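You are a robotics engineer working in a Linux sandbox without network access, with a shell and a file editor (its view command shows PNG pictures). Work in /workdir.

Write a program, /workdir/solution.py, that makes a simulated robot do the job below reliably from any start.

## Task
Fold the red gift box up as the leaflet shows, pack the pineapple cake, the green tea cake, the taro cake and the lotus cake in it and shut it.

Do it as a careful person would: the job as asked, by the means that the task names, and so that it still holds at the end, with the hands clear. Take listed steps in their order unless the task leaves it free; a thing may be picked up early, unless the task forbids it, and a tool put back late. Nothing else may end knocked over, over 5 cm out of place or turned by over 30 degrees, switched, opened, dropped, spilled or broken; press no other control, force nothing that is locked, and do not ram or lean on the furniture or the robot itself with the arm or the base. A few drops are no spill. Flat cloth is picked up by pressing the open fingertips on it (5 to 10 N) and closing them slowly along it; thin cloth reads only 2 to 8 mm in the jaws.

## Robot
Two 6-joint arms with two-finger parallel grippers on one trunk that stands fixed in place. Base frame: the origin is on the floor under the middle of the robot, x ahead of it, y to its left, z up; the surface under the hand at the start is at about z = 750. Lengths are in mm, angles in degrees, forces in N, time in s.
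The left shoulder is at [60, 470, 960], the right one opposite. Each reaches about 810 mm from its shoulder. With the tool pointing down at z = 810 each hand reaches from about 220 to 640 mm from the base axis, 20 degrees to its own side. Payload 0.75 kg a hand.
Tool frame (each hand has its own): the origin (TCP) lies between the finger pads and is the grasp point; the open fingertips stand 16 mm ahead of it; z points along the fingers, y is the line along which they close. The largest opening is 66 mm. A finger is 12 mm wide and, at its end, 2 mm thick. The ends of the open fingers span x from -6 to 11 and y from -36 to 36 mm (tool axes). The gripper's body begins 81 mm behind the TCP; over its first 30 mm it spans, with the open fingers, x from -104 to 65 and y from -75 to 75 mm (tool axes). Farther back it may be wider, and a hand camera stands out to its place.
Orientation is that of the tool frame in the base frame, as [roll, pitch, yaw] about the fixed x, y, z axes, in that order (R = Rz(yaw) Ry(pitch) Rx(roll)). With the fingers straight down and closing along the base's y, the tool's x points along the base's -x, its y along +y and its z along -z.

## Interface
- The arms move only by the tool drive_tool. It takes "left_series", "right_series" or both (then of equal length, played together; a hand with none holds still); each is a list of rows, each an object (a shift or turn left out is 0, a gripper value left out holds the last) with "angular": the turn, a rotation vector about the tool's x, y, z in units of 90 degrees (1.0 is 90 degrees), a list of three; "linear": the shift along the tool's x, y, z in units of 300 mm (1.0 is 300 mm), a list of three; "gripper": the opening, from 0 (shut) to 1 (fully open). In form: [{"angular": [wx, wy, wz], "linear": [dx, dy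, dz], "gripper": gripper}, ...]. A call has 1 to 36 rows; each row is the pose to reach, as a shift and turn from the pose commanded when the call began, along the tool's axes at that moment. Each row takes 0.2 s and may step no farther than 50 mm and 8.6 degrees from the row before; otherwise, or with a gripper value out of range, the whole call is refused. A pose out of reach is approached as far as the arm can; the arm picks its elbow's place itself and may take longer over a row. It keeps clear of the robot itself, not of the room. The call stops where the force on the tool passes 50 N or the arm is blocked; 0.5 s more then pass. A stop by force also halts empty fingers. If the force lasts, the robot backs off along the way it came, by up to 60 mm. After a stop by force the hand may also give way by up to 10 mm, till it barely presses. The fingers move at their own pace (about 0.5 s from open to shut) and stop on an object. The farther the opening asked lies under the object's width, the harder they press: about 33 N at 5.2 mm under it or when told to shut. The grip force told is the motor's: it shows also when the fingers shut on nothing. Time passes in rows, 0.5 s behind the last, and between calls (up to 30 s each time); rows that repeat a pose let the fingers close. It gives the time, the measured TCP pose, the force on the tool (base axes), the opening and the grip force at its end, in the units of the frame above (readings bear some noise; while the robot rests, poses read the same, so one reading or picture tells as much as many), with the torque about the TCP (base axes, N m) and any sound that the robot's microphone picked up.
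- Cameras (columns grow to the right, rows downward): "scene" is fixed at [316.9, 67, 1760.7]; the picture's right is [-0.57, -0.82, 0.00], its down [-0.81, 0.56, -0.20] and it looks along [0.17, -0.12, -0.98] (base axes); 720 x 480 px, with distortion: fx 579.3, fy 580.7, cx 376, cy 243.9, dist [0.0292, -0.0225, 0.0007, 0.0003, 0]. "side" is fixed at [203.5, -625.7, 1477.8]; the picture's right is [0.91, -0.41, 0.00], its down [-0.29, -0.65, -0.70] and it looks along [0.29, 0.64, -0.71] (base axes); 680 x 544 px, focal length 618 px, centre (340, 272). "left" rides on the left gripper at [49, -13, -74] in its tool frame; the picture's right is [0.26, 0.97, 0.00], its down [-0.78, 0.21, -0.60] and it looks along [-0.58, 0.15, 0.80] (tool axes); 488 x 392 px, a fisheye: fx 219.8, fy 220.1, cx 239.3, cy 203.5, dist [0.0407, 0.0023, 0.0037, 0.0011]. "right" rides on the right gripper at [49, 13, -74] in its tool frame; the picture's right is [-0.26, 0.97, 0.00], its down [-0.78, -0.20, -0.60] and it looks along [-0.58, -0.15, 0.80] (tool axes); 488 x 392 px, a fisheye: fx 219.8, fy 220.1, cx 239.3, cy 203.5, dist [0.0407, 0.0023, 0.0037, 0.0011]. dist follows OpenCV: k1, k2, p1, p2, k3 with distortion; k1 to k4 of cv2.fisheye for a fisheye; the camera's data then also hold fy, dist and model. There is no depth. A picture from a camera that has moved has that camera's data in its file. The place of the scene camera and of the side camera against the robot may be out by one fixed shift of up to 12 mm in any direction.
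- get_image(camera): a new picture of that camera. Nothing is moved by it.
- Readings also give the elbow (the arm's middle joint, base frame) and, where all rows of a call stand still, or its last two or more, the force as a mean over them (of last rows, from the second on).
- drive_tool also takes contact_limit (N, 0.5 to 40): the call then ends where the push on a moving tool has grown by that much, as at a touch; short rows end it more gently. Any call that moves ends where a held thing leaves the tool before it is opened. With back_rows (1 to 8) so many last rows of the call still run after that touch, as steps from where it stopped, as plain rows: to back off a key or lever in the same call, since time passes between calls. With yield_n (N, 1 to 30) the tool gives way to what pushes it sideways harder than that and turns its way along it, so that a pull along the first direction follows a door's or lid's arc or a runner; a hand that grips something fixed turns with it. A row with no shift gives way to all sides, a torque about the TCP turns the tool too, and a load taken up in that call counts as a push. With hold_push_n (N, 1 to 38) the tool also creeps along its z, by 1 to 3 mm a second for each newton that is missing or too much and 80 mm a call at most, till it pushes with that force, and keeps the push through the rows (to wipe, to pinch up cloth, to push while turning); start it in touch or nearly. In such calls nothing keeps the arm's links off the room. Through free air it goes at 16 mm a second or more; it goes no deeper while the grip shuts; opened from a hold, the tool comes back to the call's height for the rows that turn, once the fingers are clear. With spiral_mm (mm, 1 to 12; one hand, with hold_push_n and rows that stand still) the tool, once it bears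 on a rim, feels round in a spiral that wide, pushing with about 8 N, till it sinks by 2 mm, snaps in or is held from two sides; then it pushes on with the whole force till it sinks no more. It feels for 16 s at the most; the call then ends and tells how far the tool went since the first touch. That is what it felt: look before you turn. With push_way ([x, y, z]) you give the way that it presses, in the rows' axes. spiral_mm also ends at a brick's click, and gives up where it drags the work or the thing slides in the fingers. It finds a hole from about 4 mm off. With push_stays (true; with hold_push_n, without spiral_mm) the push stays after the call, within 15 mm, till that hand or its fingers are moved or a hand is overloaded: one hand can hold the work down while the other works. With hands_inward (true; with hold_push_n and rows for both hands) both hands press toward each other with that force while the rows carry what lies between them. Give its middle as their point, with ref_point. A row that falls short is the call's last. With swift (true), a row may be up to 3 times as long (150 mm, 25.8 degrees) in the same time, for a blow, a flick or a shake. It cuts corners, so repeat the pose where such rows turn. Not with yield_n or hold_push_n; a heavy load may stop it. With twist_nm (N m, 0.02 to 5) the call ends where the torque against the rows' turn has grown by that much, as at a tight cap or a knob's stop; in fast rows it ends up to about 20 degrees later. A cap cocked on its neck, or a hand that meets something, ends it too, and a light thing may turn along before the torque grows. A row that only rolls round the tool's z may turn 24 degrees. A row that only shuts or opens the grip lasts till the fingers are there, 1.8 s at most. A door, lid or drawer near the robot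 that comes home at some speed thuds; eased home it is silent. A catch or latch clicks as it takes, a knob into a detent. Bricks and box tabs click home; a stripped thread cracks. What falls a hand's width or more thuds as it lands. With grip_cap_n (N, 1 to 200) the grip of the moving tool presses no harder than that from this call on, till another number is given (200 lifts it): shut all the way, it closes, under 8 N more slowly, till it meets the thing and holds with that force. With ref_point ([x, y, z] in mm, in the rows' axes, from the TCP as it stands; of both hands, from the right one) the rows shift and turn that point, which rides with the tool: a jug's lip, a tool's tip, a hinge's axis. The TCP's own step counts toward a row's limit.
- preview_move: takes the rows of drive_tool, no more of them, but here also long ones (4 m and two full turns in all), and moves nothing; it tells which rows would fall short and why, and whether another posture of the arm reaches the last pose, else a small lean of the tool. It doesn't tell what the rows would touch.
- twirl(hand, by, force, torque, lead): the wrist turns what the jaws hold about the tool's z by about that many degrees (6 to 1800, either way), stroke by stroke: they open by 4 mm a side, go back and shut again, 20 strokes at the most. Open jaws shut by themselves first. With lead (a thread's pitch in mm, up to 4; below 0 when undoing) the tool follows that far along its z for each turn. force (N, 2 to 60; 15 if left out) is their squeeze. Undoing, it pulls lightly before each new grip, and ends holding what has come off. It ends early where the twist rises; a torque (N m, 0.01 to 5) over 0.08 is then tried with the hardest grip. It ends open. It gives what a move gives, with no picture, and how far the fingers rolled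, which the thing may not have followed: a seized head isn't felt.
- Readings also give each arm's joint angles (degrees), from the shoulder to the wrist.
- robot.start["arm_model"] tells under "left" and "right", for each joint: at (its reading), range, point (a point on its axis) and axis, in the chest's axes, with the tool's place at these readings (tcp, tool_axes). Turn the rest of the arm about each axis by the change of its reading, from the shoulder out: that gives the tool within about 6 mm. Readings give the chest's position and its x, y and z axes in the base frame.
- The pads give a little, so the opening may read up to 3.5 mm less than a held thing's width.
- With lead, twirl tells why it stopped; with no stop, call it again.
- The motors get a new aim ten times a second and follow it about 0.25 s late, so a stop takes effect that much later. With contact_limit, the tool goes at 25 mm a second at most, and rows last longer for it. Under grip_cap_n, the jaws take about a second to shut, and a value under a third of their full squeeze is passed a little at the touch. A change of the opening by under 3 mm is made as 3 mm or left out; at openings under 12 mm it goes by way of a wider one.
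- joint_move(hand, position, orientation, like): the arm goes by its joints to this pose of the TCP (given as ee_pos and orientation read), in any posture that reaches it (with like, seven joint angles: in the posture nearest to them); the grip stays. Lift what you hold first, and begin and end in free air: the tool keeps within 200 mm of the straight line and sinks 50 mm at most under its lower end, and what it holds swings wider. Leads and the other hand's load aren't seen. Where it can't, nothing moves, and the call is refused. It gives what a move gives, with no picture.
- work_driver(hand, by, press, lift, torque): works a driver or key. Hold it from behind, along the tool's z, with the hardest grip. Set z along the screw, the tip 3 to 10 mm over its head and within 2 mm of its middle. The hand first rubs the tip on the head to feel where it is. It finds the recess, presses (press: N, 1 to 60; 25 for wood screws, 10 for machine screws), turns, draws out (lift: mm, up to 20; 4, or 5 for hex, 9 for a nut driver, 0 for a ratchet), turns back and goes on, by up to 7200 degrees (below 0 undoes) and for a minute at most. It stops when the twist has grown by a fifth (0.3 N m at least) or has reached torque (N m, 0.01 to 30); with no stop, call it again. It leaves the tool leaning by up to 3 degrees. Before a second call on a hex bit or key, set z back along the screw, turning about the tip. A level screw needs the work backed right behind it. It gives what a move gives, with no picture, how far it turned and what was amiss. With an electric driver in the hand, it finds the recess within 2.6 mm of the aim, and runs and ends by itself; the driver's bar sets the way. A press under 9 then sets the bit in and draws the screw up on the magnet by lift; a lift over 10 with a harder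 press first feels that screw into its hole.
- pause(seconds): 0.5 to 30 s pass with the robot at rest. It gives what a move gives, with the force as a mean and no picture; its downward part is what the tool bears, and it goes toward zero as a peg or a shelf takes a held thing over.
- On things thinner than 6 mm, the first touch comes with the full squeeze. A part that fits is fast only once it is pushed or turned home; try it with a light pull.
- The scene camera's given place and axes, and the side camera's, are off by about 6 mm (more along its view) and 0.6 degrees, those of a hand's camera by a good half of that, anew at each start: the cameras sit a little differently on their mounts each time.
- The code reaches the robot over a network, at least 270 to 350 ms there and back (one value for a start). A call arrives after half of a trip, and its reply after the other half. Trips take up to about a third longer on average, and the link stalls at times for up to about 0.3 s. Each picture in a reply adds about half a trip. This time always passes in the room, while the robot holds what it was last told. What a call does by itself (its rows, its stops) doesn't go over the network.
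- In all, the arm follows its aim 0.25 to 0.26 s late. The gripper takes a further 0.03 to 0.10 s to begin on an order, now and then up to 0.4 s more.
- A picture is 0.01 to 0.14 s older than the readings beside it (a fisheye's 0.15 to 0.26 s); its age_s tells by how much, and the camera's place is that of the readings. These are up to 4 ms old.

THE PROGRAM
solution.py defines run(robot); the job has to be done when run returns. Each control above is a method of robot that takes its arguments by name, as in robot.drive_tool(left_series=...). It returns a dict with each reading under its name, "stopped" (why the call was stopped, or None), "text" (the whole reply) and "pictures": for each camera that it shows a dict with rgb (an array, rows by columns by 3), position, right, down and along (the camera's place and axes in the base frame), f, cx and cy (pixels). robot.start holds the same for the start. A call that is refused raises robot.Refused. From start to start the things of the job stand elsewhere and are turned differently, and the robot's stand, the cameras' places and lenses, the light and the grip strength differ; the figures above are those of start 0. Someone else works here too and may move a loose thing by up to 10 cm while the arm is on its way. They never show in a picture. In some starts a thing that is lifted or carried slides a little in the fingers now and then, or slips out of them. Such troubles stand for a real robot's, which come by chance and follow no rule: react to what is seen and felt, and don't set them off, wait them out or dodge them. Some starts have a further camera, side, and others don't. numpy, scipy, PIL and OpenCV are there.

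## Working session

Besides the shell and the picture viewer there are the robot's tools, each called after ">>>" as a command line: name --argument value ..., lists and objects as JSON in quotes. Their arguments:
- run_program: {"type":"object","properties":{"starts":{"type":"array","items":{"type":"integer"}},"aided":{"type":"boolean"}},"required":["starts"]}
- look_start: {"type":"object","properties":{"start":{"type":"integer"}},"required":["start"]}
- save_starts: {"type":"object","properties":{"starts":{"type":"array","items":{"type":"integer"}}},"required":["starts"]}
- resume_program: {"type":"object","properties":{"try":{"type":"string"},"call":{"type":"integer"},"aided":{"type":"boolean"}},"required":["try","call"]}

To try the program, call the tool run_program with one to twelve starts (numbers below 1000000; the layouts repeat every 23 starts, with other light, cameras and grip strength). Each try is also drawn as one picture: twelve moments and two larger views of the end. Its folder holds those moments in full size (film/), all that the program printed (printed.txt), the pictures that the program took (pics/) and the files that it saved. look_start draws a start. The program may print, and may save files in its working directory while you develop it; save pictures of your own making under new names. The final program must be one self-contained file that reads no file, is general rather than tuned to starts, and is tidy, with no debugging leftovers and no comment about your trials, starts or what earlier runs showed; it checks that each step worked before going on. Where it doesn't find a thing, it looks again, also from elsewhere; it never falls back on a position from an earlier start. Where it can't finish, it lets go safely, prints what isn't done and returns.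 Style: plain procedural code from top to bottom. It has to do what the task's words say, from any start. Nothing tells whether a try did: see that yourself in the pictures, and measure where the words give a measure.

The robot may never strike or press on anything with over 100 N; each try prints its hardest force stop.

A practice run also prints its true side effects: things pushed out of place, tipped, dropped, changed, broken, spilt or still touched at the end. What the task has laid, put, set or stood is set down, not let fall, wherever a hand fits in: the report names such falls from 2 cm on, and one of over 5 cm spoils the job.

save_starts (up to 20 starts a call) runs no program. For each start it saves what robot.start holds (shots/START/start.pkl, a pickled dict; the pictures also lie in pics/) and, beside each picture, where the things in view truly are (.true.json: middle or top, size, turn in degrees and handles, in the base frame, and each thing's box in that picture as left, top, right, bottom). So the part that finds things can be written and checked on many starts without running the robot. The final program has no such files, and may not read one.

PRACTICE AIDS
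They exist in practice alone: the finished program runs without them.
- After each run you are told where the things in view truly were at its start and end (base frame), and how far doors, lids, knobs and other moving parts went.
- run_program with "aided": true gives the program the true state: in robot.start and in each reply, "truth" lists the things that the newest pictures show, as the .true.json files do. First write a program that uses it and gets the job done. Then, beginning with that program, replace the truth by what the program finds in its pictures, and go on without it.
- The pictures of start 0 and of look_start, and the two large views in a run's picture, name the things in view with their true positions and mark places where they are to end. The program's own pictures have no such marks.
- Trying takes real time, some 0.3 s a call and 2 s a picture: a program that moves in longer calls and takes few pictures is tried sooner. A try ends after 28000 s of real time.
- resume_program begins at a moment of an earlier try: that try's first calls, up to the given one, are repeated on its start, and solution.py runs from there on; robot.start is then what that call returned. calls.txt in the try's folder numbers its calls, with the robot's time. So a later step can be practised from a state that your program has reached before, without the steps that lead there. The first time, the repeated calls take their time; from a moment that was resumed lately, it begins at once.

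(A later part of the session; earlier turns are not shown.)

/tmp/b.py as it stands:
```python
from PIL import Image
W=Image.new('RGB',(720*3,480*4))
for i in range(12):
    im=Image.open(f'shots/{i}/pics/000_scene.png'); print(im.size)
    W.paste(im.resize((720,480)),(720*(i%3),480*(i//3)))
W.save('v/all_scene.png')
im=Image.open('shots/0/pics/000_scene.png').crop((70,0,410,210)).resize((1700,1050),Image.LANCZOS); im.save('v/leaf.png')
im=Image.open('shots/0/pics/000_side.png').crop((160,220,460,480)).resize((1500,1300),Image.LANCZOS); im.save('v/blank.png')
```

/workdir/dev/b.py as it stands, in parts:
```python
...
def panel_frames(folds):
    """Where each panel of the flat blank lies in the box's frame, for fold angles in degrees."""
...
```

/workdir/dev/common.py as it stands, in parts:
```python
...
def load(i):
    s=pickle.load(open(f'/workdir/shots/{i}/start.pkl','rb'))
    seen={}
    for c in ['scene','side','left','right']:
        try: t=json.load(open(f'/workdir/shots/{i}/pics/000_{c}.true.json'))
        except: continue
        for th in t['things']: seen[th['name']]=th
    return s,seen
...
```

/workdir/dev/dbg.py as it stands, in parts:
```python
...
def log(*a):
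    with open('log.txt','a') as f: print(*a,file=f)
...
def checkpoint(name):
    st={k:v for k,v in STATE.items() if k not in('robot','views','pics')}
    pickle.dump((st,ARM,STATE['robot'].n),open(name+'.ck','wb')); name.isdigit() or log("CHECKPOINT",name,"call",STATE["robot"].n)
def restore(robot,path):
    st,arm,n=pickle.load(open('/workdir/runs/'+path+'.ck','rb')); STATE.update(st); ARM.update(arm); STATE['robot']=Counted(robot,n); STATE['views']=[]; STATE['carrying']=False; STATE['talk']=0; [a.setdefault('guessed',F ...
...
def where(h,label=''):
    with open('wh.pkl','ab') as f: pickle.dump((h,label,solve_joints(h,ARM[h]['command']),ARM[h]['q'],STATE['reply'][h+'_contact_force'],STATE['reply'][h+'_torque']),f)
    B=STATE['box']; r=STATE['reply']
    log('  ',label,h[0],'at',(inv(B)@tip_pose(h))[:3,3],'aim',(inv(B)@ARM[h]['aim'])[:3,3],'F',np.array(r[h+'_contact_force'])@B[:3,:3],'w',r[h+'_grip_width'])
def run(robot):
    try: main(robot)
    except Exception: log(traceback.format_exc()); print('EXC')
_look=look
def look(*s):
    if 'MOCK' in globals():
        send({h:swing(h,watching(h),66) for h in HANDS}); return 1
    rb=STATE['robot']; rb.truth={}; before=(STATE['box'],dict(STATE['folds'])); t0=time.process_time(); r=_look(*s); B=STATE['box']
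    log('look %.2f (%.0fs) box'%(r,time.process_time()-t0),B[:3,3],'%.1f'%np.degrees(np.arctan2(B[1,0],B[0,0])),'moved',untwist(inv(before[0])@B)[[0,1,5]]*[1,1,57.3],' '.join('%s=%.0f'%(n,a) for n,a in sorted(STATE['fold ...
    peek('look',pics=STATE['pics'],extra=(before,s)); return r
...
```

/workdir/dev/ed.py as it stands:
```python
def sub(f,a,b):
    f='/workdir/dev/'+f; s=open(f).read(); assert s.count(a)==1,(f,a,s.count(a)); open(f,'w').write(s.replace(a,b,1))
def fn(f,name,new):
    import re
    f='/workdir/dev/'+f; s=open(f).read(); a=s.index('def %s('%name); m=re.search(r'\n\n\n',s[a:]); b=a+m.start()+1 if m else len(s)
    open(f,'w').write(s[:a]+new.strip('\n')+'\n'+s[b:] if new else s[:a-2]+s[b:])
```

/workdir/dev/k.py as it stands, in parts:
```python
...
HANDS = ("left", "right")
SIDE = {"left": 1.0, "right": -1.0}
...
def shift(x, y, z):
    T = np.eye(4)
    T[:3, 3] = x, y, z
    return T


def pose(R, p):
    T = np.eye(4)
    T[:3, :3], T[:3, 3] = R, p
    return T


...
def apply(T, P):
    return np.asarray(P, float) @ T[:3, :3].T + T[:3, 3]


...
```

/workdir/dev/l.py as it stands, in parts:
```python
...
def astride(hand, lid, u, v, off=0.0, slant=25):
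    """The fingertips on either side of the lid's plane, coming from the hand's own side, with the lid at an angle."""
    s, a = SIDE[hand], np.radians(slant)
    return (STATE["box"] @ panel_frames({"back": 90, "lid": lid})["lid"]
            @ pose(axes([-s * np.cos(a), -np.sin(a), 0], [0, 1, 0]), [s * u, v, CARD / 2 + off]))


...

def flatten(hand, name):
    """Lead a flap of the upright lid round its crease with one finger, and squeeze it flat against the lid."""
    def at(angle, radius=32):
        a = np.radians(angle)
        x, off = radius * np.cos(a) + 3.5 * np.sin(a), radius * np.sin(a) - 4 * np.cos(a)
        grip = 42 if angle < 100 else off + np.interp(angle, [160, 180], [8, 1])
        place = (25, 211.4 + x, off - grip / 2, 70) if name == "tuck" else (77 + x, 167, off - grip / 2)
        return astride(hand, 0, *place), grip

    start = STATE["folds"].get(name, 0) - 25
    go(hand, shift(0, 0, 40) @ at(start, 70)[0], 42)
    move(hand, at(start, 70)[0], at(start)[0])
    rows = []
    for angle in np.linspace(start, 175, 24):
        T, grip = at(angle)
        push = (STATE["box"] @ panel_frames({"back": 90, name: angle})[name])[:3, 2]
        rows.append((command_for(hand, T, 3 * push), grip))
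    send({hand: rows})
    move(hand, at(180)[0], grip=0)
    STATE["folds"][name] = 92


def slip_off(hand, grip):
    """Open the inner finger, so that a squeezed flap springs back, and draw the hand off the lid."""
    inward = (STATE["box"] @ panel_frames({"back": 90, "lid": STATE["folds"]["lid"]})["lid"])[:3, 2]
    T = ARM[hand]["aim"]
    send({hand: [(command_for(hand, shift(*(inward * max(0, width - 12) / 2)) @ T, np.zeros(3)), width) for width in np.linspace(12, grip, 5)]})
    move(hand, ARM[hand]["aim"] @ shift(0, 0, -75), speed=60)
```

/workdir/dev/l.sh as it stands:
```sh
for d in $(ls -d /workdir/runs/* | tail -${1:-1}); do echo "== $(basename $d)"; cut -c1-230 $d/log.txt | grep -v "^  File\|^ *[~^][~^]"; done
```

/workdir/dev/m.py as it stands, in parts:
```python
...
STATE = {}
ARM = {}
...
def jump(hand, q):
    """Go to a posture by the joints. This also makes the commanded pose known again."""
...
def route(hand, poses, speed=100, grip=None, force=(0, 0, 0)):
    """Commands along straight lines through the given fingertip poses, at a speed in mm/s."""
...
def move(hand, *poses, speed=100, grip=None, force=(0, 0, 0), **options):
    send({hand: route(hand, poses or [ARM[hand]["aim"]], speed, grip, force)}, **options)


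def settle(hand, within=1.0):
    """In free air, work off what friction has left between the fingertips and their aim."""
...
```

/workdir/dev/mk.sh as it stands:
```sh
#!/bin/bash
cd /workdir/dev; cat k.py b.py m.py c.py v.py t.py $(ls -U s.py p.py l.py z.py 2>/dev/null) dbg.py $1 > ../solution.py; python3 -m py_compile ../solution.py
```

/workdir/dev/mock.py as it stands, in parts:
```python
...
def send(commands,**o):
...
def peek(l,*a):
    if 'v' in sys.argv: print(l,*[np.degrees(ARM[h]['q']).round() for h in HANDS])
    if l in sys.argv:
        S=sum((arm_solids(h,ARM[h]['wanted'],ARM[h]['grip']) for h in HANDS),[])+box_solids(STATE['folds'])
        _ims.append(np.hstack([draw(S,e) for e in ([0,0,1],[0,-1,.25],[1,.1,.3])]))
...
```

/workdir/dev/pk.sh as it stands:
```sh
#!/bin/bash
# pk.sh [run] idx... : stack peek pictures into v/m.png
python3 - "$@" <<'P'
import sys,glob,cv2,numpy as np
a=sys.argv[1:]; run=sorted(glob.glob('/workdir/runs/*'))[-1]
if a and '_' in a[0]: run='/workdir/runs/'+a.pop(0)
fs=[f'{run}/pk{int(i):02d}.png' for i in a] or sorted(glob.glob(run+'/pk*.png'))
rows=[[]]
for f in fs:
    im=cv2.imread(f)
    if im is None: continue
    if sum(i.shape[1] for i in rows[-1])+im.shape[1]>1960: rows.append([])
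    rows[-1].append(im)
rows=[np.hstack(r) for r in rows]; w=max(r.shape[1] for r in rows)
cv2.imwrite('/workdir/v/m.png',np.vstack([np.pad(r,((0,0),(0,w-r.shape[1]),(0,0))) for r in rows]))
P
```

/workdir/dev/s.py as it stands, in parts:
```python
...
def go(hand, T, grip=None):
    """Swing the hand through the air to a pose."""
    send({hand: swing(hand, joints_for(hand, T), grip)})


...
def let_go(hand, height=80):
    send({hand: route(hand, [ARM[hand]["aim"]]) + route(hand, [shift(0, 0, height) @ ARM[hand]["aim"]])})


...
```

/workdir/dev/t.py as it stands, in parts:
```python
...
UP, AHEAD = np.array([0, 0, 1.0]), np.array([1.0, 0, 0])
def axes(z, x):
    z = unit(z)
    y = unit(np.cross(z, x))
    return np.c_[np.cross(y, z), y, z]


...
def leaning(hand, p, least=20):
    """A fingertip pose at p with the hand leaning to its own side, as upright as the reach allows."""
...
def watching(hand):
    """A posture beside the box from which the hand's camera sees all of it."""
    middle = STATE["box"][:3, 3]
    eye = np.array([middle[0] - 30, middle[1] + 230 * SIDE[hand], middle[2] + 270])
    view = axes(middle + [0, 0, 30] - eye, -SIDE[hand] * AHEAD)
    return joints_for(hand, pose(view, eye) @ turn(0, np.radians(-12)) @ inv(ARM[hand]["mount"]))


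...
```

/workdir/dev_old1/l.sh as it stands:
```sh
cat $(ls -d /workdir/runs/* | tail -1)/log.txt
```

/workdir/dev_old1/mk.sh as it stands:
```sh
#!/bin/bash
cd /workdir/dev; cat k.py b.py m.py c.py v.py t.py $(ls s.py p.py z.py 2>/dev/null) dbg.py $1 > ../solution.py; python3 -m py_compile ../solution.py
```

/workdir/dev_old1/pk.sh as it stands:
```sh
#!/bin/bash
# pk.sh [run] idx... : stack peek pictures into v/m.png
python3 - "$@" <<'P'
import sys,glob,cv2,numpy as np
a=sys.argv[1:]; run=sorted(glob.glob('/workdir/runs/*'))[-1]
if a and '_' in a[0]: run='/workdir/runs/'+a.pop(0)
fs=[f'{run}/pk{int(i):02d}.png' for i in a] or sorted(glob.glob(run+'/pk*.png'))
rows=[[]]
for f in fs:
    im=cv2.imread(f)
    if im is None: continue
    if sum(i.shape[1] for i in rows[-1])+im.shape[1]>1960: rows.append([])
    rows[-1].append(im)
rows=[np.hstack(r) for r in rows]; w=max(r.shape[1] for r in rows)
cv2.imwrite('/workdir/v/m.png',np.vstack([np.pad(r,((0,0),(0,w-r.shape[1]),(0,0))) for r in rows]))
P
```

```bash
cd /workdir/dev; cat >> l.py <<'E'


def guiding(hand, lid, off=0.0):
    """The open hand with one fingertip on the lid and the other finger flat on the tuck flap."""
    F = STATE["box"] @ panel_frames({"back": 90, "lid": lid, "tuck": 118})["tuck"]
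    return F @ pose(axes([-0.3 * SIDE[hand], 1, 0], [-SIDE[hand], 0, 0]), [35 * SIDE[hand], 237, 27.5 - off])
E
cat > e15.py <<'E'
def main(robot):
    restore(robot,'050_start21/swung')
    slip_off('left',18)
    h='left'
    move(h,shift(0,0,90)@ARM[h]['aim'])
    go(h,shift(0,0,70)@guiding(h,52,25),55); peek('above',('left',))
    move(h,shift(0,0,20)@guiding(h,52,20)); settle(h)
    move(h,guiding(h,52),speed=40,force=-4*UP); where(h); peek('on',('left','right'))
    slip_off('right',20); where(h); peek('off',('right',))
    checkpoint('guide')
    for a in (62,66,72):
        move(h,guiding(h,a),speed=30,force=-5*UP); where(h); peek('in',('right',))
    T=shift(5,0,0)@pose(guiding(h,62)[:3,:3],ARM[h]['aim'][:3,3])
    for z in (66,60):
        T[2,3]=STATE['box'][2,3]+z
        move(h,T.copy(),speed=30,grip=66,force=-8*UP); where(h); peek('down',('right',))
    h='right'
    move(h,shift(0,0,90)@ARM[h]['aim'])
    T=leaning(h,apply(STATE['box'],[-30,-40,57]),30)
    go(h,shift(0,0,40)@T,0); move(h,T,speed=30); where(h); peek('press',('left',))
    for f in (8,16,24):
        move(h,force=-f*UP); where(h); peek('press',('left',))
    let_go('left'); let_go('right')
    STATE['folds'].update(lid=90,tuck=90)
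    look('lid','tuck')
E
./mk.sh e15.py; python3 mock.py v
```

```text
  WARN ['main:1524', 'go:773'] {'fing left': (9, 'fing-1', 'lid', '3/8')}
above [ 44.  37.  63.   6.  64. 132.] [ 29.  53.  80.  82.  73. 106.]
on [ 46.  38.  76.   6.  50. 132.] [ 29.  53.  80.  82.  73. 106.]
off [ 46.  38.  76.   6.  50. 132.] [ 21.  50.  81.  76.  79. 106.]
in [ 43.  44.  65.  15.  62. 128.] [ 21.  50.  81.  76.  79. 106.]
in [ 42.  47.  61.  17.  67. 127.] [ 21.  50.  81.  76.  79. 106.]
in [ 40.  52.  53.  21.  74. 127.] [ 21.  50.  81.  76.  79. 106.]
down [ 42.  47.  63.  15.  62. 127.] [ 21.  50.  81.  76.  79. 106.]
down [ 42.  47.  64.  15.  61. 127.] [ 21.  50.  81.  76.  79. 106.]
  WARN ['main:1538', 'go:773'] {'fing right': (-5, 'fing-1', 'lid', '9/11')}
press [ 42.  47.  64.  15.  61. 127.] [40. 48. 68. 29. 48. 24.]
press [ 42.  47.  64.  15.  61. 127.] [40. 48. 68. 29. 48. 24.]
press [ 42.  47.  64.  15.  61. 127.] [40. 48. 68. 29. 48. 24.]
press [ 42.  47.  64.  15.  61. 127.] [40. 48. 68. 29. 48. 24.]
mock ok
```

>>> resume_program --try "050_start21" --call 629 --aided true

```text
start 21: the program ran to its end; ended at 1211 s after 43 calls; force stops 0; side effects: lotus cake was let fall 3 cm into its place; picture: runs/051_start21/film.png
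truly, at the start (base frame, mm): red gift box middle [356.0, 37.0, 748.0], turned -89.0 degrees; pineapple cake middle [311.0, 292.0, 757.0], turned -75.0 degrees; red gift box inside top [360.0, 37.0, 749.0], turned -89.0 degrees; green tea cake middle [508.0, 267.0, 757.0], turned 103.0 degrees; taro cake middle [426.0, -216.0, 757.0], turned -149.0 degrees; lotus cake middle [440.0, -312.0, 757.0], turned -125.0 degrees; red gift box right inner wall middle [360.0, -137.0, 748.0], turned to 0.0 degrees (shut 90.0, open 0.0); red gift box right wall top middle [359.0, -108.0, 748.0], turned to 0.0 degrees (shut 90.0, open 0.0); red gift box right outer wall middle [359.0, -78.0, 748.0], turned to -0.0 degrees (shut 90.0, open 0.0); red gift box right front ear middle [280.0, -73.0, 748.0], turned to -0.0 degrees (shut 90.0, open 0.0); red gift box right back ear middle [438.0, -70.0, 748.0], turned to 0.0 degrees (shut 90.0, open 0.0); red gift box front wall middle [276.0, 35.0, 748.0], turned to 0.0 degrees (shut 90.0, open 0.0); red gift box left front ear middle [275.0, 144.0, 748.0], turned to -0.0 degrees (shut 90.0, open 0.0); red gift box left outer wall middle [354.0, 152.0, 748.0], turned to -0.0 degrees (shut 90.0, open 0.0); red gift box left wall top middle [353.0, 182.0, 748.0], turned to 0.0 degrees (shut 90.0, open 0.0); red gift box left inner wall middle [353.0, 211.0, 748.0], turned to 0.0 degrees (shut 90.0, open 0.0)
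truly, at the end (base frame, mm): red gift box middle [421.0, -14.0, 748.0], turned 89.0 degrees; pineapple cake middle [447.0, 13.0, 760.0], turned -90.0 degrees; taro cake middle [438.0, -41.0, 760.0], turned -91.0 degrees; lotus cake middle [438.0, -311.0, 757.0], turned -119.0 degrees; red gift box left lid wing middle [421.0, -87.0, 817.0], turned to 103.3 degrees (shut 90.0, open 0.0); red gift box left wall top middle [420.0, -99.0, 801.0], turned to 92.9 degrees (shut 90.0, open 0.0); red gift box right lid wing middle [422.0, 58.0, 817.0], turned to 103.3 degrees (shut 90.0, open 0.0); red gift box left outer wall middle [420.0, -103.0, 775.0], turned to 89.5 degrees (shut 90.0, open 0.0); red gift box right wall top middle [422.0, 71.0, 801.0], turned to 83.4 degrees (shut 90.0, open 0.0); red gift box lid middle [410.0, -14.0, 831.0], turned to 53.7 degrees (shut 90.0, open 0.0); red gift box tuck flap middle [463.0, -15.0, 841.0], turned to 98.9 degrees (shut 90.0, open 0.0); red gift box right outer wall middle [422.0, 74.0, 775.0], turned to 89.5 degrees (shut 90.0, open 0.0); red gift box back wall middle [367.0, -14.0, 774.0], turned to 90.6 degrees (shut 90.0, open 0.0); red gift box front wall middle [475.0, -15.0, 774.0], turned to 89.4 degrees (shut 90.0, open 0.0); leaflet middle [779.0, -6.0, 879.0], turned -109.0 degrees
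truly, parts that move: red gift box right inner wall turns from 90 (shut) to 0 (open) degrees: 0 at the start, 0 to 95.8 on the way, 95.8 at the end; red gift box right wall top turns from 90 (shut) to 0 (open) degrees: 0 at the start, 0 to 83.5 on the way, 83.4 at the end; red gift box right outer wall turns from 90 (shut) to 0 (open) degrees: -0 at the start, -0 to 89.5 on the way, 89.5 at the end; red gift box right front ear turns from 90 (shut) to 0 (open) degrees: -0 at the start, -0 to 89.5 on the way, 89.5 at the end; red gift box right back ear turns from 90 (shut) to 0 (open) degrees: 0 at the start, 0 to 89.5 on the way, 89.5 at the end; red gift box front wall turns from 90 (shut) to 0 (open) degrees: 0 at the start, 0 to 89.5 on the way, 89.4 at the end; red gift box left front ear turns from 90 (shut) to 0 (open) degrees: -0 at the start, -0 to 89.5 on the way, 89.5 at the end; red gift box left outer wall turns from 90 (shut) to 0 (open) degrees: -0 at the start, -0 to 89.8 on the way, 89.5 at the end
```

```bash
cd /workdir; dev/l.sh | head -60; dev/pk.sh 1 2 3 4 5 7 11 12
```

```text
== 051_start21
#0 above: back=91 front=90 inner-=86 lid=52 outer-=90 top+=84 top-=93 tuck=99 wing+=103 wing-=172 | box 432 3 748 90 t0
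    l at [ 37.3 -10.6  91.3] aim [35.  -7.1 89. ] F [-4.4 -5.1  2. ] w 55.2
#1 on: fear-=90 inner+=96 outer+=90 tuck=115 | box 432 3 748 90 t0
    l at [34.5 -7.2 91.5] aim [35.  -7.1 89. ] F [-3.6 -3.6  0.4] w 55.2
#2 off: lid=50 tuck=114 wing-=103 | box 431 -3 748 94 t0
CHECKPOINT guide call 644
    l at [ 35.5 -13.   77.4] aim [ 35.  -12.2  77.9] F [3.3 3.6 4.6] w 55.2
#3 in: lid=64 | box 430 -3 748 94 t0
    l at [ 35.3 -14.5  72.5] aim [ 35.  -13.7  73.2] F [3.6 4.2 3.2] w 55.2
#4 in: lid=68 | box 430 -3 748 94 t0
    l at [ 36.1 -15.8  64.8] aim [ 35.  -15.2  66.1] F [3.6 6.  3.3] w 55.2
#5 in: lid=74 tuck=111 | box 429 -2 748 94 t0
    l at [ 35.8 -17.4  68. ] aim [ 35.  -20.2  66. ] F [-3.1 -4.1  6.4] w 66.0
#6 down: tuck=101 | box 427 -2 748 95 t0
    l at [ 33.9 -19.1  67.8] aim [ 35.  -20.2  60. ] F [ 7.9  7.7 20.6] w 66.0
#7 down:  | box 428 -4 748 95 t0
    r at [-28.2 -39.3  67.3] aim [-30. -40.  57.] F [-9.3  6.5 20.6] w 0.0
#8 press: lid=91 tuck=96 wing-=146 | box 428 -2 748 95 t0
    r at [-28.6 -36.1  52.4] aim [-30. -40.  57.] F [-0.6 -0.6 15.2] w 0.0
#9 press: fear+=90 | box 428 -2 748 95 t0
    r at [-28.5 -36.1  52.2] aim [-30. -40.  57.] F [ 3.3 -4.8 21.6] w 0.0
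#10 press:  | box 428 -2 748 95 t0
    r at [-28.6 -36.1  52. ] aim [-30. -40.  57.] F [ 3.1 -2.7 26.2] w 0.0
#11 press:  | box 428 -2 748 95 t0
look 0.58 (0s) box [421.7 -17.6 746.5] 88.7 moved [-18.9  11.3  -1.4] back=91 bear+=79 bear-=82 fear+=83 fear-=85 front=90 inner+=90 inner-=90 lid=53 outer+=89 outer-=90 top+=90 top-=90 tuck=100 wing+=87 wing-=88
#12 look: lid=54 tuck=99 wing-=103 | box 421 -14 748 89 t0
```

View /workdir/v/m.png

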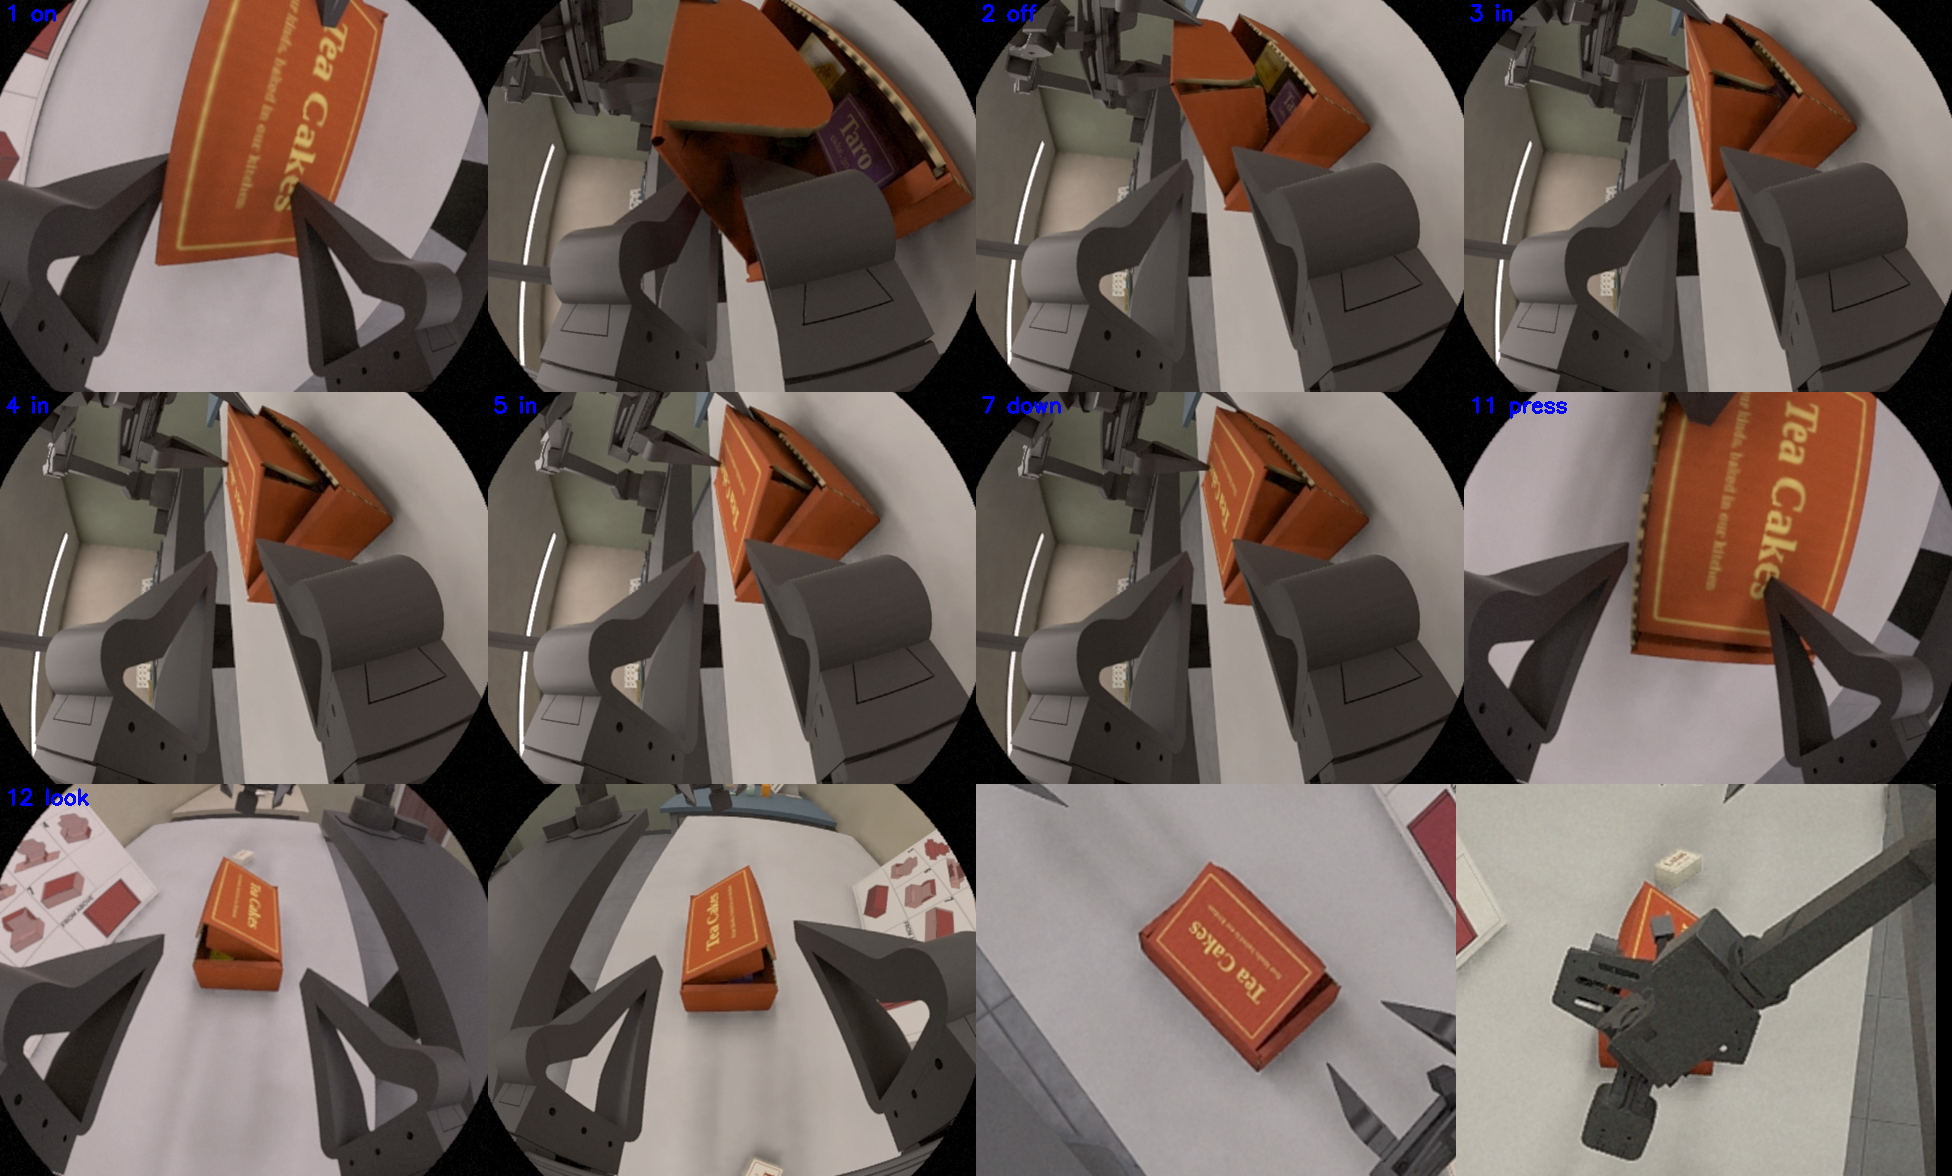

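```bash
cd /workdir/dev
python3 - <<'E'
from ed import *
sub('dbg.py',"""    except Exception: log(traceback.format_exc()); print('EXC')
""","""    except Exception: log(traceback.format_exc()); print('EXC')
    checkpoint('end')
""")
E
tail -1 ../runs/051_start21/calls.txt
cat > e16.py <<'E'
def main(robot):
    restore(robot,'051_start21/guide')
    S=pickle.load(open('/workdir/runs/051_start21/pk12.pkl','rb'))[2]; STATE.update(S)
    for h in HANDS: jump(h,watching(h))
    h='left'
    go(h,shift(0,0,90)@guiding(h,52,25),55)
    move(h,shift(0,0,20)@guiding(h,52,20)); settle(h)
    move(h,guiding(h,54),speed=40,force=-2*UP)
    move(h,guiding(h,62),guiding(h,72),speed=30,force=-5*UP); where(h); peek('in',('right',))
    T=shift(5,0,0)@pose(guiding(h,62)[:3,:3],ARM[h]['aim'][:3,3])
    for z in (66,60):
        T[2,3]=STATE['box'][2,3]+z
        move(h,T.copy(),speed=30,grip=66,force=-8*UP); where(h); peek('down',('right',))
    h='right'
    T=leaning(h,apply(STATE['box'],[-30,-42,57]),30)
    go(h,shift(0,0,80)@T,0); move(h,T,speed=30); where(h); peek('press',('left',))
    for f in (12,24):
        move(h,force=-f*UP); where(h); peek('press',('left','side'))
    let_go('left'); let_go('right')
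    STATE['folds'].update(lid=90,tuck=90)
    look('lid','tuck')
E
./mk.sh e16.py
```

```text
672 1210.9 s get_image
```

>>> resume_program --try "051_start21" --call 672 --aided true

```text
start 21: the program ran to its end; ended at 1240 s after 18 calls; force stops 1, the hardest at 50 N; side effects: gift box lid is still touched; lotus cake was let fall 3 cm into its place; picture: runs/052_start21/film.png
truly, at the start (base frame, mm): red gift box middle [356.0, 37.0, 748.0], turned -89.0 degrees; pineapple cake middle [311.0, 292.0, 757.0], turned -75.0 degrees; red gift box inside top [360.0, 37.0, 749.0], turned -89.0 degrees; green tea cake middle [508.0, 267.0, 757.0], turned 103.0 degrees; taro cake middle [426.0, -216.0, 757.0], turned -149.0 degrees; lotus cake middle [440.0, -312.0, 757.0], turned -125.0 degrees; red gift box right inner wall middle [360.0, -137.0, 748.0], turned to 0.0 degrees (shut 90.0, open 0.0); red gift box right wall top middle [359.0, -108.0, 748.0], turned to 0.0 degrees (shut 90.0, open 0.0); red gift box right outer wall middle [359.0, -78.0, 748.0], turned to -0.0 degrees (shut 90.0, open 0.0); red gift box right front ear middle [280.0, -73.0, 748.0], turned to -0.0 degrees (shut 90.0, open 0.0); red gift box right back ear middle [438.0, -70.0, 748.0], turned to 0.0 degrees (shut 90.0, open 0.0); red gift box front wall middle [276.0, 35.0, 748.0], turned to 0.0 degrees (shut 90.0, open 0.0); red gift box left front ear middle [275.0, 144.0, 748.0], turned to -0.0 degrees (shut 90.0, open 0.0); red gift box left outer wall middle [354.0, 152.0, 748.0], turned to -0.0 degrees (shut 90.0, open 0.0); red gift box left wall top middle [353.0, 182.0, 748.0], turned to 0.0 degrees (shut 90.0, open 0.0); red gift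 box left inner wall middle [353.0, 211.0, 748.0], turned to 0.0 degrees (shut 90.0, open 0.0)
truly, at the end (base frame, mm): red gift box middle [425.0, -17.0, 748.0], turned 96.0 degrees; pineapple cake middle [448.0, 15.0, 760.0], turned -83.0 degrees; lotus cake middle [438.0, -311.0, 757.0], turned -119.0 degrees; red gift box tuck flap middle [472.0, -11.0, 823.0], turned to 91.9 degrees (shut 90.0, open 0.0); red gift box right lid wing middle [416.0, 55.0, 806.0], turned to 103.2 degrees (shut 90.0, open 0.0); red gift box lid middle [416.0, -18.0, 822.0], turned to 69.0 degrees (shut 90.0, open 0.0); red gift box right wall top middle [416.0, 68.0, 801.0], turned to 83.4 degrees (shut 90.0, open 0.0); red gift box right front ear middle [448.0, 72.0, 774.0], turned to 89.4 degrees (shut 90.0, open 0.0); red gift box left lid wing middle [433.0, -89.0, 806.0], turned to 103.3 degrees (shut 90.0, open 0.0); red gift box front wall middle [481.0, -10.0, 774.0], turned to 86.1 degrees (shut 90.0, open 0.0); red gift box right outer wall middle [415.0, 71.0, 775.0], turned to 89.5 degrees (shut 90.0, open 0.0); red gift box left wall top middle [435.0, -101.0, 801.0], turned to 85.5 degrees (shut 90.0, open 0.0); red gift box right back ear middle [384.0, 64.0, 774.0], turned to 89.4 degrees (shut 90.0, open 0.0); red gift box left inner wall middle [434.0, -98.0, 775.0], turned to 93.7 degrees (shut 90.0, open 0.0); red gift box back wall middle [370.0, -23.0, 774.0], turned to 86.6 degrees (shut 90.0, open 0.0); red gift box left outer wall middle [435.0, -105.0, 775.0], turned to 89.4 degrees (shut 90.0, open 0.0)
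truly, parts that move: red gift box right inner wall turns from 90 (shut) to 0 (open) degrees: 0 at the start, 0 to 95.8 on the way, 95.8 at the end; red gift box right wall top turns from 90 (shut) to 0 (open) degrees: 0 at the start, 0 to 83.5 on the way, 83.4 at the end; red gift box right outer wall turns from 90 (shut) to 0 (open) degrees: -0 at the start, -0 to 89.5 on the way, 89.5 at the end; red gift box right front ear turns from 90 (shut) to 0 (open) degrees: -0 at the start, -0 to 89.5 on the way, 89.4 at the end; red gift box right back ear turns from 90 (shut) to 0 (open) degrees: 0 at the start, 0 to 89.4 on the way, 89.4 at the end; red gift box front wall turns from 90 (shut) to 0 (open) degrees: 0 at the start, 0 to 90.2 on the way, 86.1 at the end; red gift box left front ear turns from 90 (shut) to 0 (open) degrees: -0 at the start, -0 to 89.5 on the way, 89.4 at the end; red gift box left outer wall turns from 90 (shut) to 0 (open) degrees: -0 at the start, -0 to 89.8 on the way, 89.4 at the end
EXC
```

```bash
cd /workdir; dev/l.sh | head -60
```

```text
== 052_start21
    l at [ 32.9 -15.9  75.4] aim [ 35.  -15.2  66.1] F [ 7.6  8.3 13. ] w 56.4
#0 in: back=92 fear+=90 front=90 inner+=96 lid=63 outer+=90 top+=83 top-=93 tuck=103 wing+=103 wing-=103 | box 416 -17 748 92 t0
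    l at [ 32.7 -18.9  79.7] aim [ 35.1 -20.2  66. ] F [-0.5  0.1 13.1] w 66.0
#1 down: tuck=101 | box 415 -17 748 92 t0
    l at [ 32.  -19.9  79.8] aim [ 35.1 -20.2  60. ] F [ 9.1  6.4 26.2] w 66.0
#2 down: front=88 tuck=100 | box 415 -18 748 92 t0
    r at [-24.2 -52.2  98.6] aim [-30. -42.  57.] F [-14.7  10.6  31.5] w 0.0
#3 press: back=88 front=84 lid=68 outer-=89 top-=90 tuck=91 | box 425 -17 748 96 t0
    r at [-24.3 -52.3  98.1] aim [-30. -42.  57.] F [-11.2   8.3  38.4] w 0.0
#4 press: top-=87 tuck=89 | box 425 -17 748 96 t0
   ! 662 stops so far: 1, the hardest at 50 N
   ! 662 stopped in row 2 (right hand): the force on the tool passed its limit at 50 N (the readings are from after the stop); the commanded pose is now the measured one
Traceback (most recent call last):
<run_path>.Trouble: stopped in row 2 (right hand): the force on the tool passed its limit at 50 N (the readings are from after the stop); the commanded pose is now the measured one

CHECKPOINT end call 662
```

```bash
cd /workdir/dev; python3 - <<'E'
from ed import *
sub('e16.py',"""    h='left'
""","""    h='right'; T=leaning(h,apply(STATE['box'],[-86,0,57]),30)
    go(h,shift(0,-10,25)@T,0); settle(h); move(h,T,speed=30); move(h,force=-14*UP)
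    h='left'
""")
sub('e16.py',"""    move(h,guiding(h,54),speed=40,force=-2*UP)
""","""    move(h,guiding(h,54)@shift(0,0,-7),speed=40); where(h); peek('B',('left',))
    move(h,guiding(h,54),speed=40,force=-2*UP)
""")
sub('e16.py',"""    T=leaning(h,apply(STATE['box'],[-30,-42,57]),30)
""","""    let_go(h); T=leaning(h,apply(STATE['box'],[-30,-42,57]),30)
""")
E
./mk.sh e16.py
```

```text
(no output)
```

>>> resume_program --try "051_start21" --call 672 --aided true

```text
start 21: the program ran to its end; ended at 1262 s after 33 calls; force stops 0; side effects: lotus cake was let fall 3 cm into its place; picture: runs/053_start21/film.png
truly, at the start (base frame, mm): red gift box middle [356.0, 37.0, 748.0], turned -89.0 degrees; pineapple cake middle [311.0, 292.0, 757.0], turned -75.0 degrees; red gift box inside top [360.0, 37.0, 749.0], turned -89.0 degrees; green tea cake middle [508.0, 267.0, 757.0], turned 103.0 degrees; taro cake middle [426.0, -216.0, 757.0], turned -149.0 degrees; lotus cake middle [440.0, -312.0, 757.0], turned -125.0 degrees; red gift box right inner wall middle [360.0, -137.0, 748.0], turned to 0.0 degrees (shut 90.0, open 0.0); red gift box right wall top middle [359.0, -108.0, 748.0], turned to 0.0 degrees (shut 90.0, open 0.0); red gift box right outer wall middle [359.0, -78.0, 748.0], turned to -0.0 degrees (shut 90.0, open 0.0); red gift box right front ear middle [280.0, -73.0, 748.0], turned to -0.0 degrees (shut 90.0, open 0.0); red gift box right back ear middle [438.0, -70.0, 748.0], turned to 0.0 degrees (shut 90.0, open 0.0); red gift box front wall middle [276.0, 35.0, 748.0], turned to 0.0 degrees (shut 90.0, open 0.0); red gift box left front ear middle [275.0, 144.0, 748.0], turned to -0.0 degrees (shut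 90.0, open 0.0); red gift box left outer wall middle [354.0, 152.0, 748.0], turned to -0.0 degrees (shut 90.0, open 0.0); red gift box left wall top middle [353.0, 182.0, 748.0], turned to 0.0 degrees (shut 90.0, open 0.0); red gift box left inner wall middle [353.0, 211.0, 748.0], turned to 0.0 degrees (shut 90.0, open 0.0)
truly, at the end (base frame, mm): red gift box middle [418.0, -14.0, 748.0], turned 90.0 degrees; pineapple cake middle [444.0, 14.0, 760.0], turned -90.0 degrees; taro cake middle [436.0, -41.0, 760.0], turned -90.0 degrees; lotus cake middle [438.0, -311.0, 757.0], turned -119.0 degrees; red gift box left lid wing middle [420.0, -87.0, 816.0], turned to 103.3 degrees (shut 90.0, open 0.0); red gift box right lid wing middle [420.0, 58.0, 816.0], turned to 103.2 degrees (shut 90.0, open 0.0); red gift box left wall top middle [419.0, -99.0, 801.0], turned to 92.9 degrees (shut 90.0, open 0.0); red gift box right wall top middle [418.0, 71.0, 801.0], turned to 83.4 degrees (shut 90.0, open 0.0); red gift box left outer wall middle [419.0, -103.0, 775.0], turned to 89.5 degrees (shut 90.0, open 0.0); red gift box right outer wall middle [418.0, 74.0, 775.0], turned to 89.5 degrees (shut 90.0, open 0.0); red gift box lid middle [408.0, -14.0, 831.0], turned to 54.3 degrees (shut 90.0, open 0.0); red gift box tuck flap middle [461.0, -14.0, 839.0], turned to 99.0 degrees (shut 90.0, open 0.0); red gift box back wall middle [365.0, -15.0, 774.0], turned to 91.2 degrees (shut 90.0, open 0.0); red gift box front wall middle [472.0, -14.0, 774.0], turned to 89.3 degrees (shut 90.0, open 0.0); leaflet middle [779.0, -6.0, 879.0], turned -109.0 degrees
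truly, parts that move: red gift box right inner wall turns from 90 (shut) to 0 (open) degrees: 0 at the start, 0 to 95.8 on the way, 95.8 at the end; red gift box right wall top turns from 90 (shut) to 0 (open) degrees: 0 at the start, 0 to 83.4 on the way, 83.4 at the end; red gift box right outer wall turns from 90 (shut) to 0 (open) degrees: -0 at the start, -0 to 89.5 on the way, 89.5 at the end; red gift box right front ear turns from 90 (shut) to 0 (open) degrees: -0 at the start, -0 to 89.5 on the way, 89.5 at the end; red gift box right back ear turns from 90 (shut) to 0 (open) degrees: 0 at the start, 0 to 0 on the way, 0 at the end; red gift box front wall turns from 90 (shut) to 0 (open) degrees: 0 at the start, 0 to 89.4 on the way, 89.3 at the end; red gift box left front ear turns from 90 (shut) to 0 (open) degrees: -0 at the start, -0 to 89.5 on the way, 89.5 at the end; red gift box left outer wall turns from 90 (shut) to 0 (open) degrees: -0 at the start, -0 to 89.9 on the way, 89.5 at the end
```

```bash
cd /workdir; dev/l.sh | head -60
```

```text
== 053_start21
    l at [36.8 -9.9 98.7] aim [37.  -7.3 93.5] F [-3.8 -4.6 -0.3] w 55.2
#0 B: back=90 front=89 lid=54 outer+=90 outer-=90 top+=83 top-=93 tuck=106 wing-=103 | box 421 -14 748 89 t0
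    l at [ 38.6 -17.2  63.2] aim [ 35.  -15.2  66.1] F [4.2 4.9 0.1] w 55.2
#1 in: bear-=90 inner-=86 lid=80 tuck=110 | box 419 -13 748 91 t0
    l at [ 39.4 -19.3  59.2] aim [ 35.1 -20.2  66. ] F [-6.  -7.4  0.2] w 66.0
#2 down: inner+=96 lid=87 tuck=99 | box 419 -13 748 91 t0
    l at [ 39.7 -19.6  56.1] aim [ 35.1 -20.2  60. ] F [4.8 3.2 9.4] w 66.0
#3 down: lid=91 tuck=96 | box 419 -13 748 91 t0
    r at [-29.3 -42.3  58.7] aim [-30. -42.  57.] F [0.7 0.  1.9] w 0.0
#4 press: wing+=103 | box 419 -13 748 91 t0
    r at [-31.5 -40.2  52.6] aim [-30. -42.  57.] F [ 3.8 -4.5  7.1] w 0.0
#5 press: fear+=90 fear-=90 | box 418 -14 748 90 t0
    r at [-31.6 -40.2  52.2] aim [-30. -42.  57.] F [ 4.2 -4.9 16.3] w 0.0
#6 press:  | box 418 -14 748 90 t0
look 0.58 (0s) box [419.1 -17.7 746.5] 89.6 moved [-0.2  2.6  0.9] back=92 bear+=79 bear-=84 fear+=80 fear-=81 front=84 inner+=90 inner-=90 lid=54 outer+=89 outer-=90 top+=90 top-=90 tuck=100 wing+=83 wing-=82
#7 look: lid=54 tuck=99 | box 418 -14 748 90 t0
CHECKPOINT end call 677
```

```bash
cd /workdir/dev
python3 - <<'E'
from ed import *
sub('l.py',"def flatten(hand, name):","def flatten(hand, name, end=175):")
sub('l.py',"np.linspace(start, 175, 24)","np.linspace(start, end, 24)")
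sub('l.py',"""    move(hand, at(180)[0], grip=0)
""","""    if end > 170:
        move(hand, at(180)[0], grip=0)
""")
sub('l.py',"""    move(hand, at(start, 70)[0], at(start)[0])
""","""    move(hand, at(start, 70)[0], at(start)[0])
    settle(hand, 2)
""")
sub('l.py',"(77 + x, 167,","(77 + x, 172,")
E
cat > e14.py <<'E'
def main(robot):
    restore(robot,'049_start21/held')
    flatten('left','tuck',105); where('left'); peek('tuck',('right',))
    move('left',ARM['left']['aim']@shift(0,0,-70)); peek('tuck2',('right',))
    flatten('left','wing+'); where('left'); where('right'); peek('wing',('left',))
    move('right',grip=30); move('right',ARM['right']['aim']@shift(0,0,-90))
    move('left',force=-10*UP)
    flatten('right','wing-'); where('left'); where('right'); peek('wing2',('right',))
    move('right',force=-10*UP); move('left')
    slip_off('left',22); move('left',shift(0,0,90)@ARM['left']['aim'])
    move('right',*[astride('right',a,45,172,1.5) for a in np.linspace(0,58,7)],speed=60,force=-6*UP); STATE['folds']['lid']=58
    where('right'); peek('swung',('left','right'))
    checkpoint('swung')
    h='left'
    def at(lid,tuck): 
        F=STATE['box']@panel_frames({'back':90,'lid':lid,'tuck':tuck})['tuck']
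        return pose(guiding(h,62)[:3,:3],apply(F,[35,248,0])-33*AHEAD),F[:3,2]
    go(h,shift(0,0,70)@at(58,45)[0],66); move(h,at(58,45)[0]); settle(h)
    for a in (70,90,106):
        T,n=at(58,a); move(h,T,speed=30,force=4*n); where(h); peek('B',('right',))
    send({'right':route('right',[astride('right',68,45,172,1.5)],15,force=-6*UP),h:route(h,[at(68,104)[0]],15,force=4*n)}); STATE['folds']['lid']=68
    where(h); where('right'); peek('in',('right','left'))
    checkpoint('in')
    slip_off('right',14); where(h); peek('off',('right',))
    T=ARM[h]['aim'].copy(); T[0,3]+=6; T[2,3]=STATE['box'][2,3]+62
    move(h,T,speed=30,force=-6*UP); where(h); peek('down',('right',))
    h='right'
    move(h,shift(0,0,90)@ARM[h]['aim'])
    T=leaning(h,apply(STATE['box'],[-30,-40,57]),30)
    go(h,shift(0,0,80)@T,0); move(h,T,speed=30); 
    for f in (12,24):
        move(h,force=-f*UP); where(h); peek('press',('left',))
    let_go('left'); let_go('right')
    STATE['folds'].update(lid=90,tuck=90)
    look('lid','tuck')
E
./mk.sh e14.py; python3 mock.py
```

```text
  WARN ['main:1542'] {'table right': (13, 'bar', '7/7')}
  WARN ['main:1545', 'slip_off:1266'] {'table right': (12, 'bar', '5/5')}
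  WARN ['main:1545', 'slip_off:1267'] {'table right': (14, 'bar', '1/9')}
mock ok
```

>>> resume_program --try "049_start21" --call 595 --aided true

```text
start 21: the program ran to its end; ended at 1196 s after 60 calls; force stops 1, the hardest at 57 N; side effects: gift box lid is still touched; gift box flap is still touched; lotus cake was let fall 3 cm into its place; picture: runs/054_start21/film.png
truly, at the start (base frame, mm): red gift box middle [356.0, 37.0, 748.0], turned -89.0 degrees; pineapple cake middle [311.0, 292.0, 757.0], turned -75.0 degrees; red gift box inside top [360.0, 37.0, 749.0], turned -89.0 degrees; green tea cake middle [508.0, 267.0, 757.0], turned 103.0 degrees; taro cake middle [426.0, -216.0, 757.0], turned -149.0 degrees; lotus cake middle [440.0, -312.0, 757.0], turned -125.0 degrees; red gift box right inner wall middle [360.0, -137.0, 748.0], turned to 0.0 degrees (shut 90.0, open 0.0); red gift box right wall top middle [359.0, -108.0, 748.0], turned to 0.0 degrees (shut 90.0, open 0.0); red gift box right outer wall middle [359.0, -78.0, 748.0], turned to -0.0 degrees (shut 90.0, open 0.0); red gift box right front ear middle [280.0, -73.0, 748.0], turned to -0.0 degrees (shut 90.0, open 0.0); red gift box right back ear middle [438.0, -70.0, 748.0], turned to 0.0 degrees (shut 90.0, open 0.0); red gift box front wall middle [276.0, 35.0, 748.0], turned to 0.0 degrees (shut 90.0, open 0.0); red gift box left front ear middle [275.0, 144.0, 748.0], turned to -0.0 degrees (shut 90.0, open 0.0); red gift box left outer wall middle [354.0, 152.0, 748.0], turned to -0.0 degrees (shut 90.0, open 0.0); red gift box left wall top middle [353.0, 182.0, 748.0], turned to 0.0 degrees (shut 90.0, open 0.0); red gift box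 left inner wall middle [353.0, 211.0, 748.0], turned to 0.0 degrees (shut 90.0, open 0.0)
truly, at the end (base frame, mm): red gift box middle [441.0, -1.0, 748.0], turned 94.0 degrees; lotus cake middle [438.0, -311.0, 757.0], turned -119.0 degrees; red gift box tuck flap middle [490.0, 2.0, 824.0], turned to 96.4 degrees (shut 90.0, open 0.0); red gift box lid middle [435.0, -1.0, 823.0], turned to 63.5 degrees (shut 90.0, open 0.0); red gift box right wall top middle [436.0, 84.0, 801.0], turned to 83.4 degrees (shut 90.0, open 0.0); red gift box right inner wall middle [436.0, 80.0, 776.0], turned to 95.7 degrees (shut 90.0, open 0.0); red gift box right outer wall middle [435.0, 87.0, 775.0], turned to 89.5 degrees (shut 90.0, open 0.0); red gift box left lid wing middle [449.0, -73.0, 807.0], turned to 103.3 degrees (shut 90.0, open 0.0); red gift box front wall middle [495.0, 2.0, 774.0], turned to 88.7 degrees (shut 90.0, open 0.0); red gift box left wall top middle [446.0, -86.0, 801.0], turned to 91.5 degrees (shut 90.0, open 0.0); red gift box back wall middle [387.0, -4.0, 774.0], turned to 91.2 degrees (shut 90.0, open 0.0); red gift box left inner wall middle [446.0, -82.0, 775.0], turned to 87.8 degrees (shut 90.0, open 0.0); red gift box left outer wall middle [446.0, -89.0, 775.0], turned to 89.5 degrees (shut 90.0, open 0.0); leaflet middle [779.0, -6.0, 879.0], turned -109.0 degrees
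truly, parts that move: red gift box right inner wall turns from 90 (shut) to 0 (open) degrees: 0 at the start, 0 to 95.7 on the way, 95.7 at the end; red gift box right wall top turns from 90 (shut) to 0 (open) degrees: 0 at the start, 0 to 83.5 on the way, 83.4 at the end; red gift box right outer wall turns from 90 (shut) to 0 (open) degrees: -0 at the start, -0 to 89.5 on the way, 89.5 at the end; red gift box right front ear turns from 90 (shut) to 0 (open) degrees: -0 at the start, -0 to 89.5 on the way, 89.5 at the end; red gift box right back ear turns from 90 (shut) to 0 (open) degrees: 0 at the start, 0 to 89.5 on the way, 89.5 at the end; red gift box front wall turns from 90 (shut) to 0 (open) degrees: 0 at the start, 0 to 89.5 on the way, 88.7 at the end; red gift box left front ear turns from 90 (shut) to 0 (open) degrees: -0 at the start, -0 to 90.2 on the way, 89.5 at the end; red gift box left outer wall turns from 90 (shut) to 0 (open) degrees: -0 at the start, -0 to 90.5 on the way, 89.5 at the end
EXC
```

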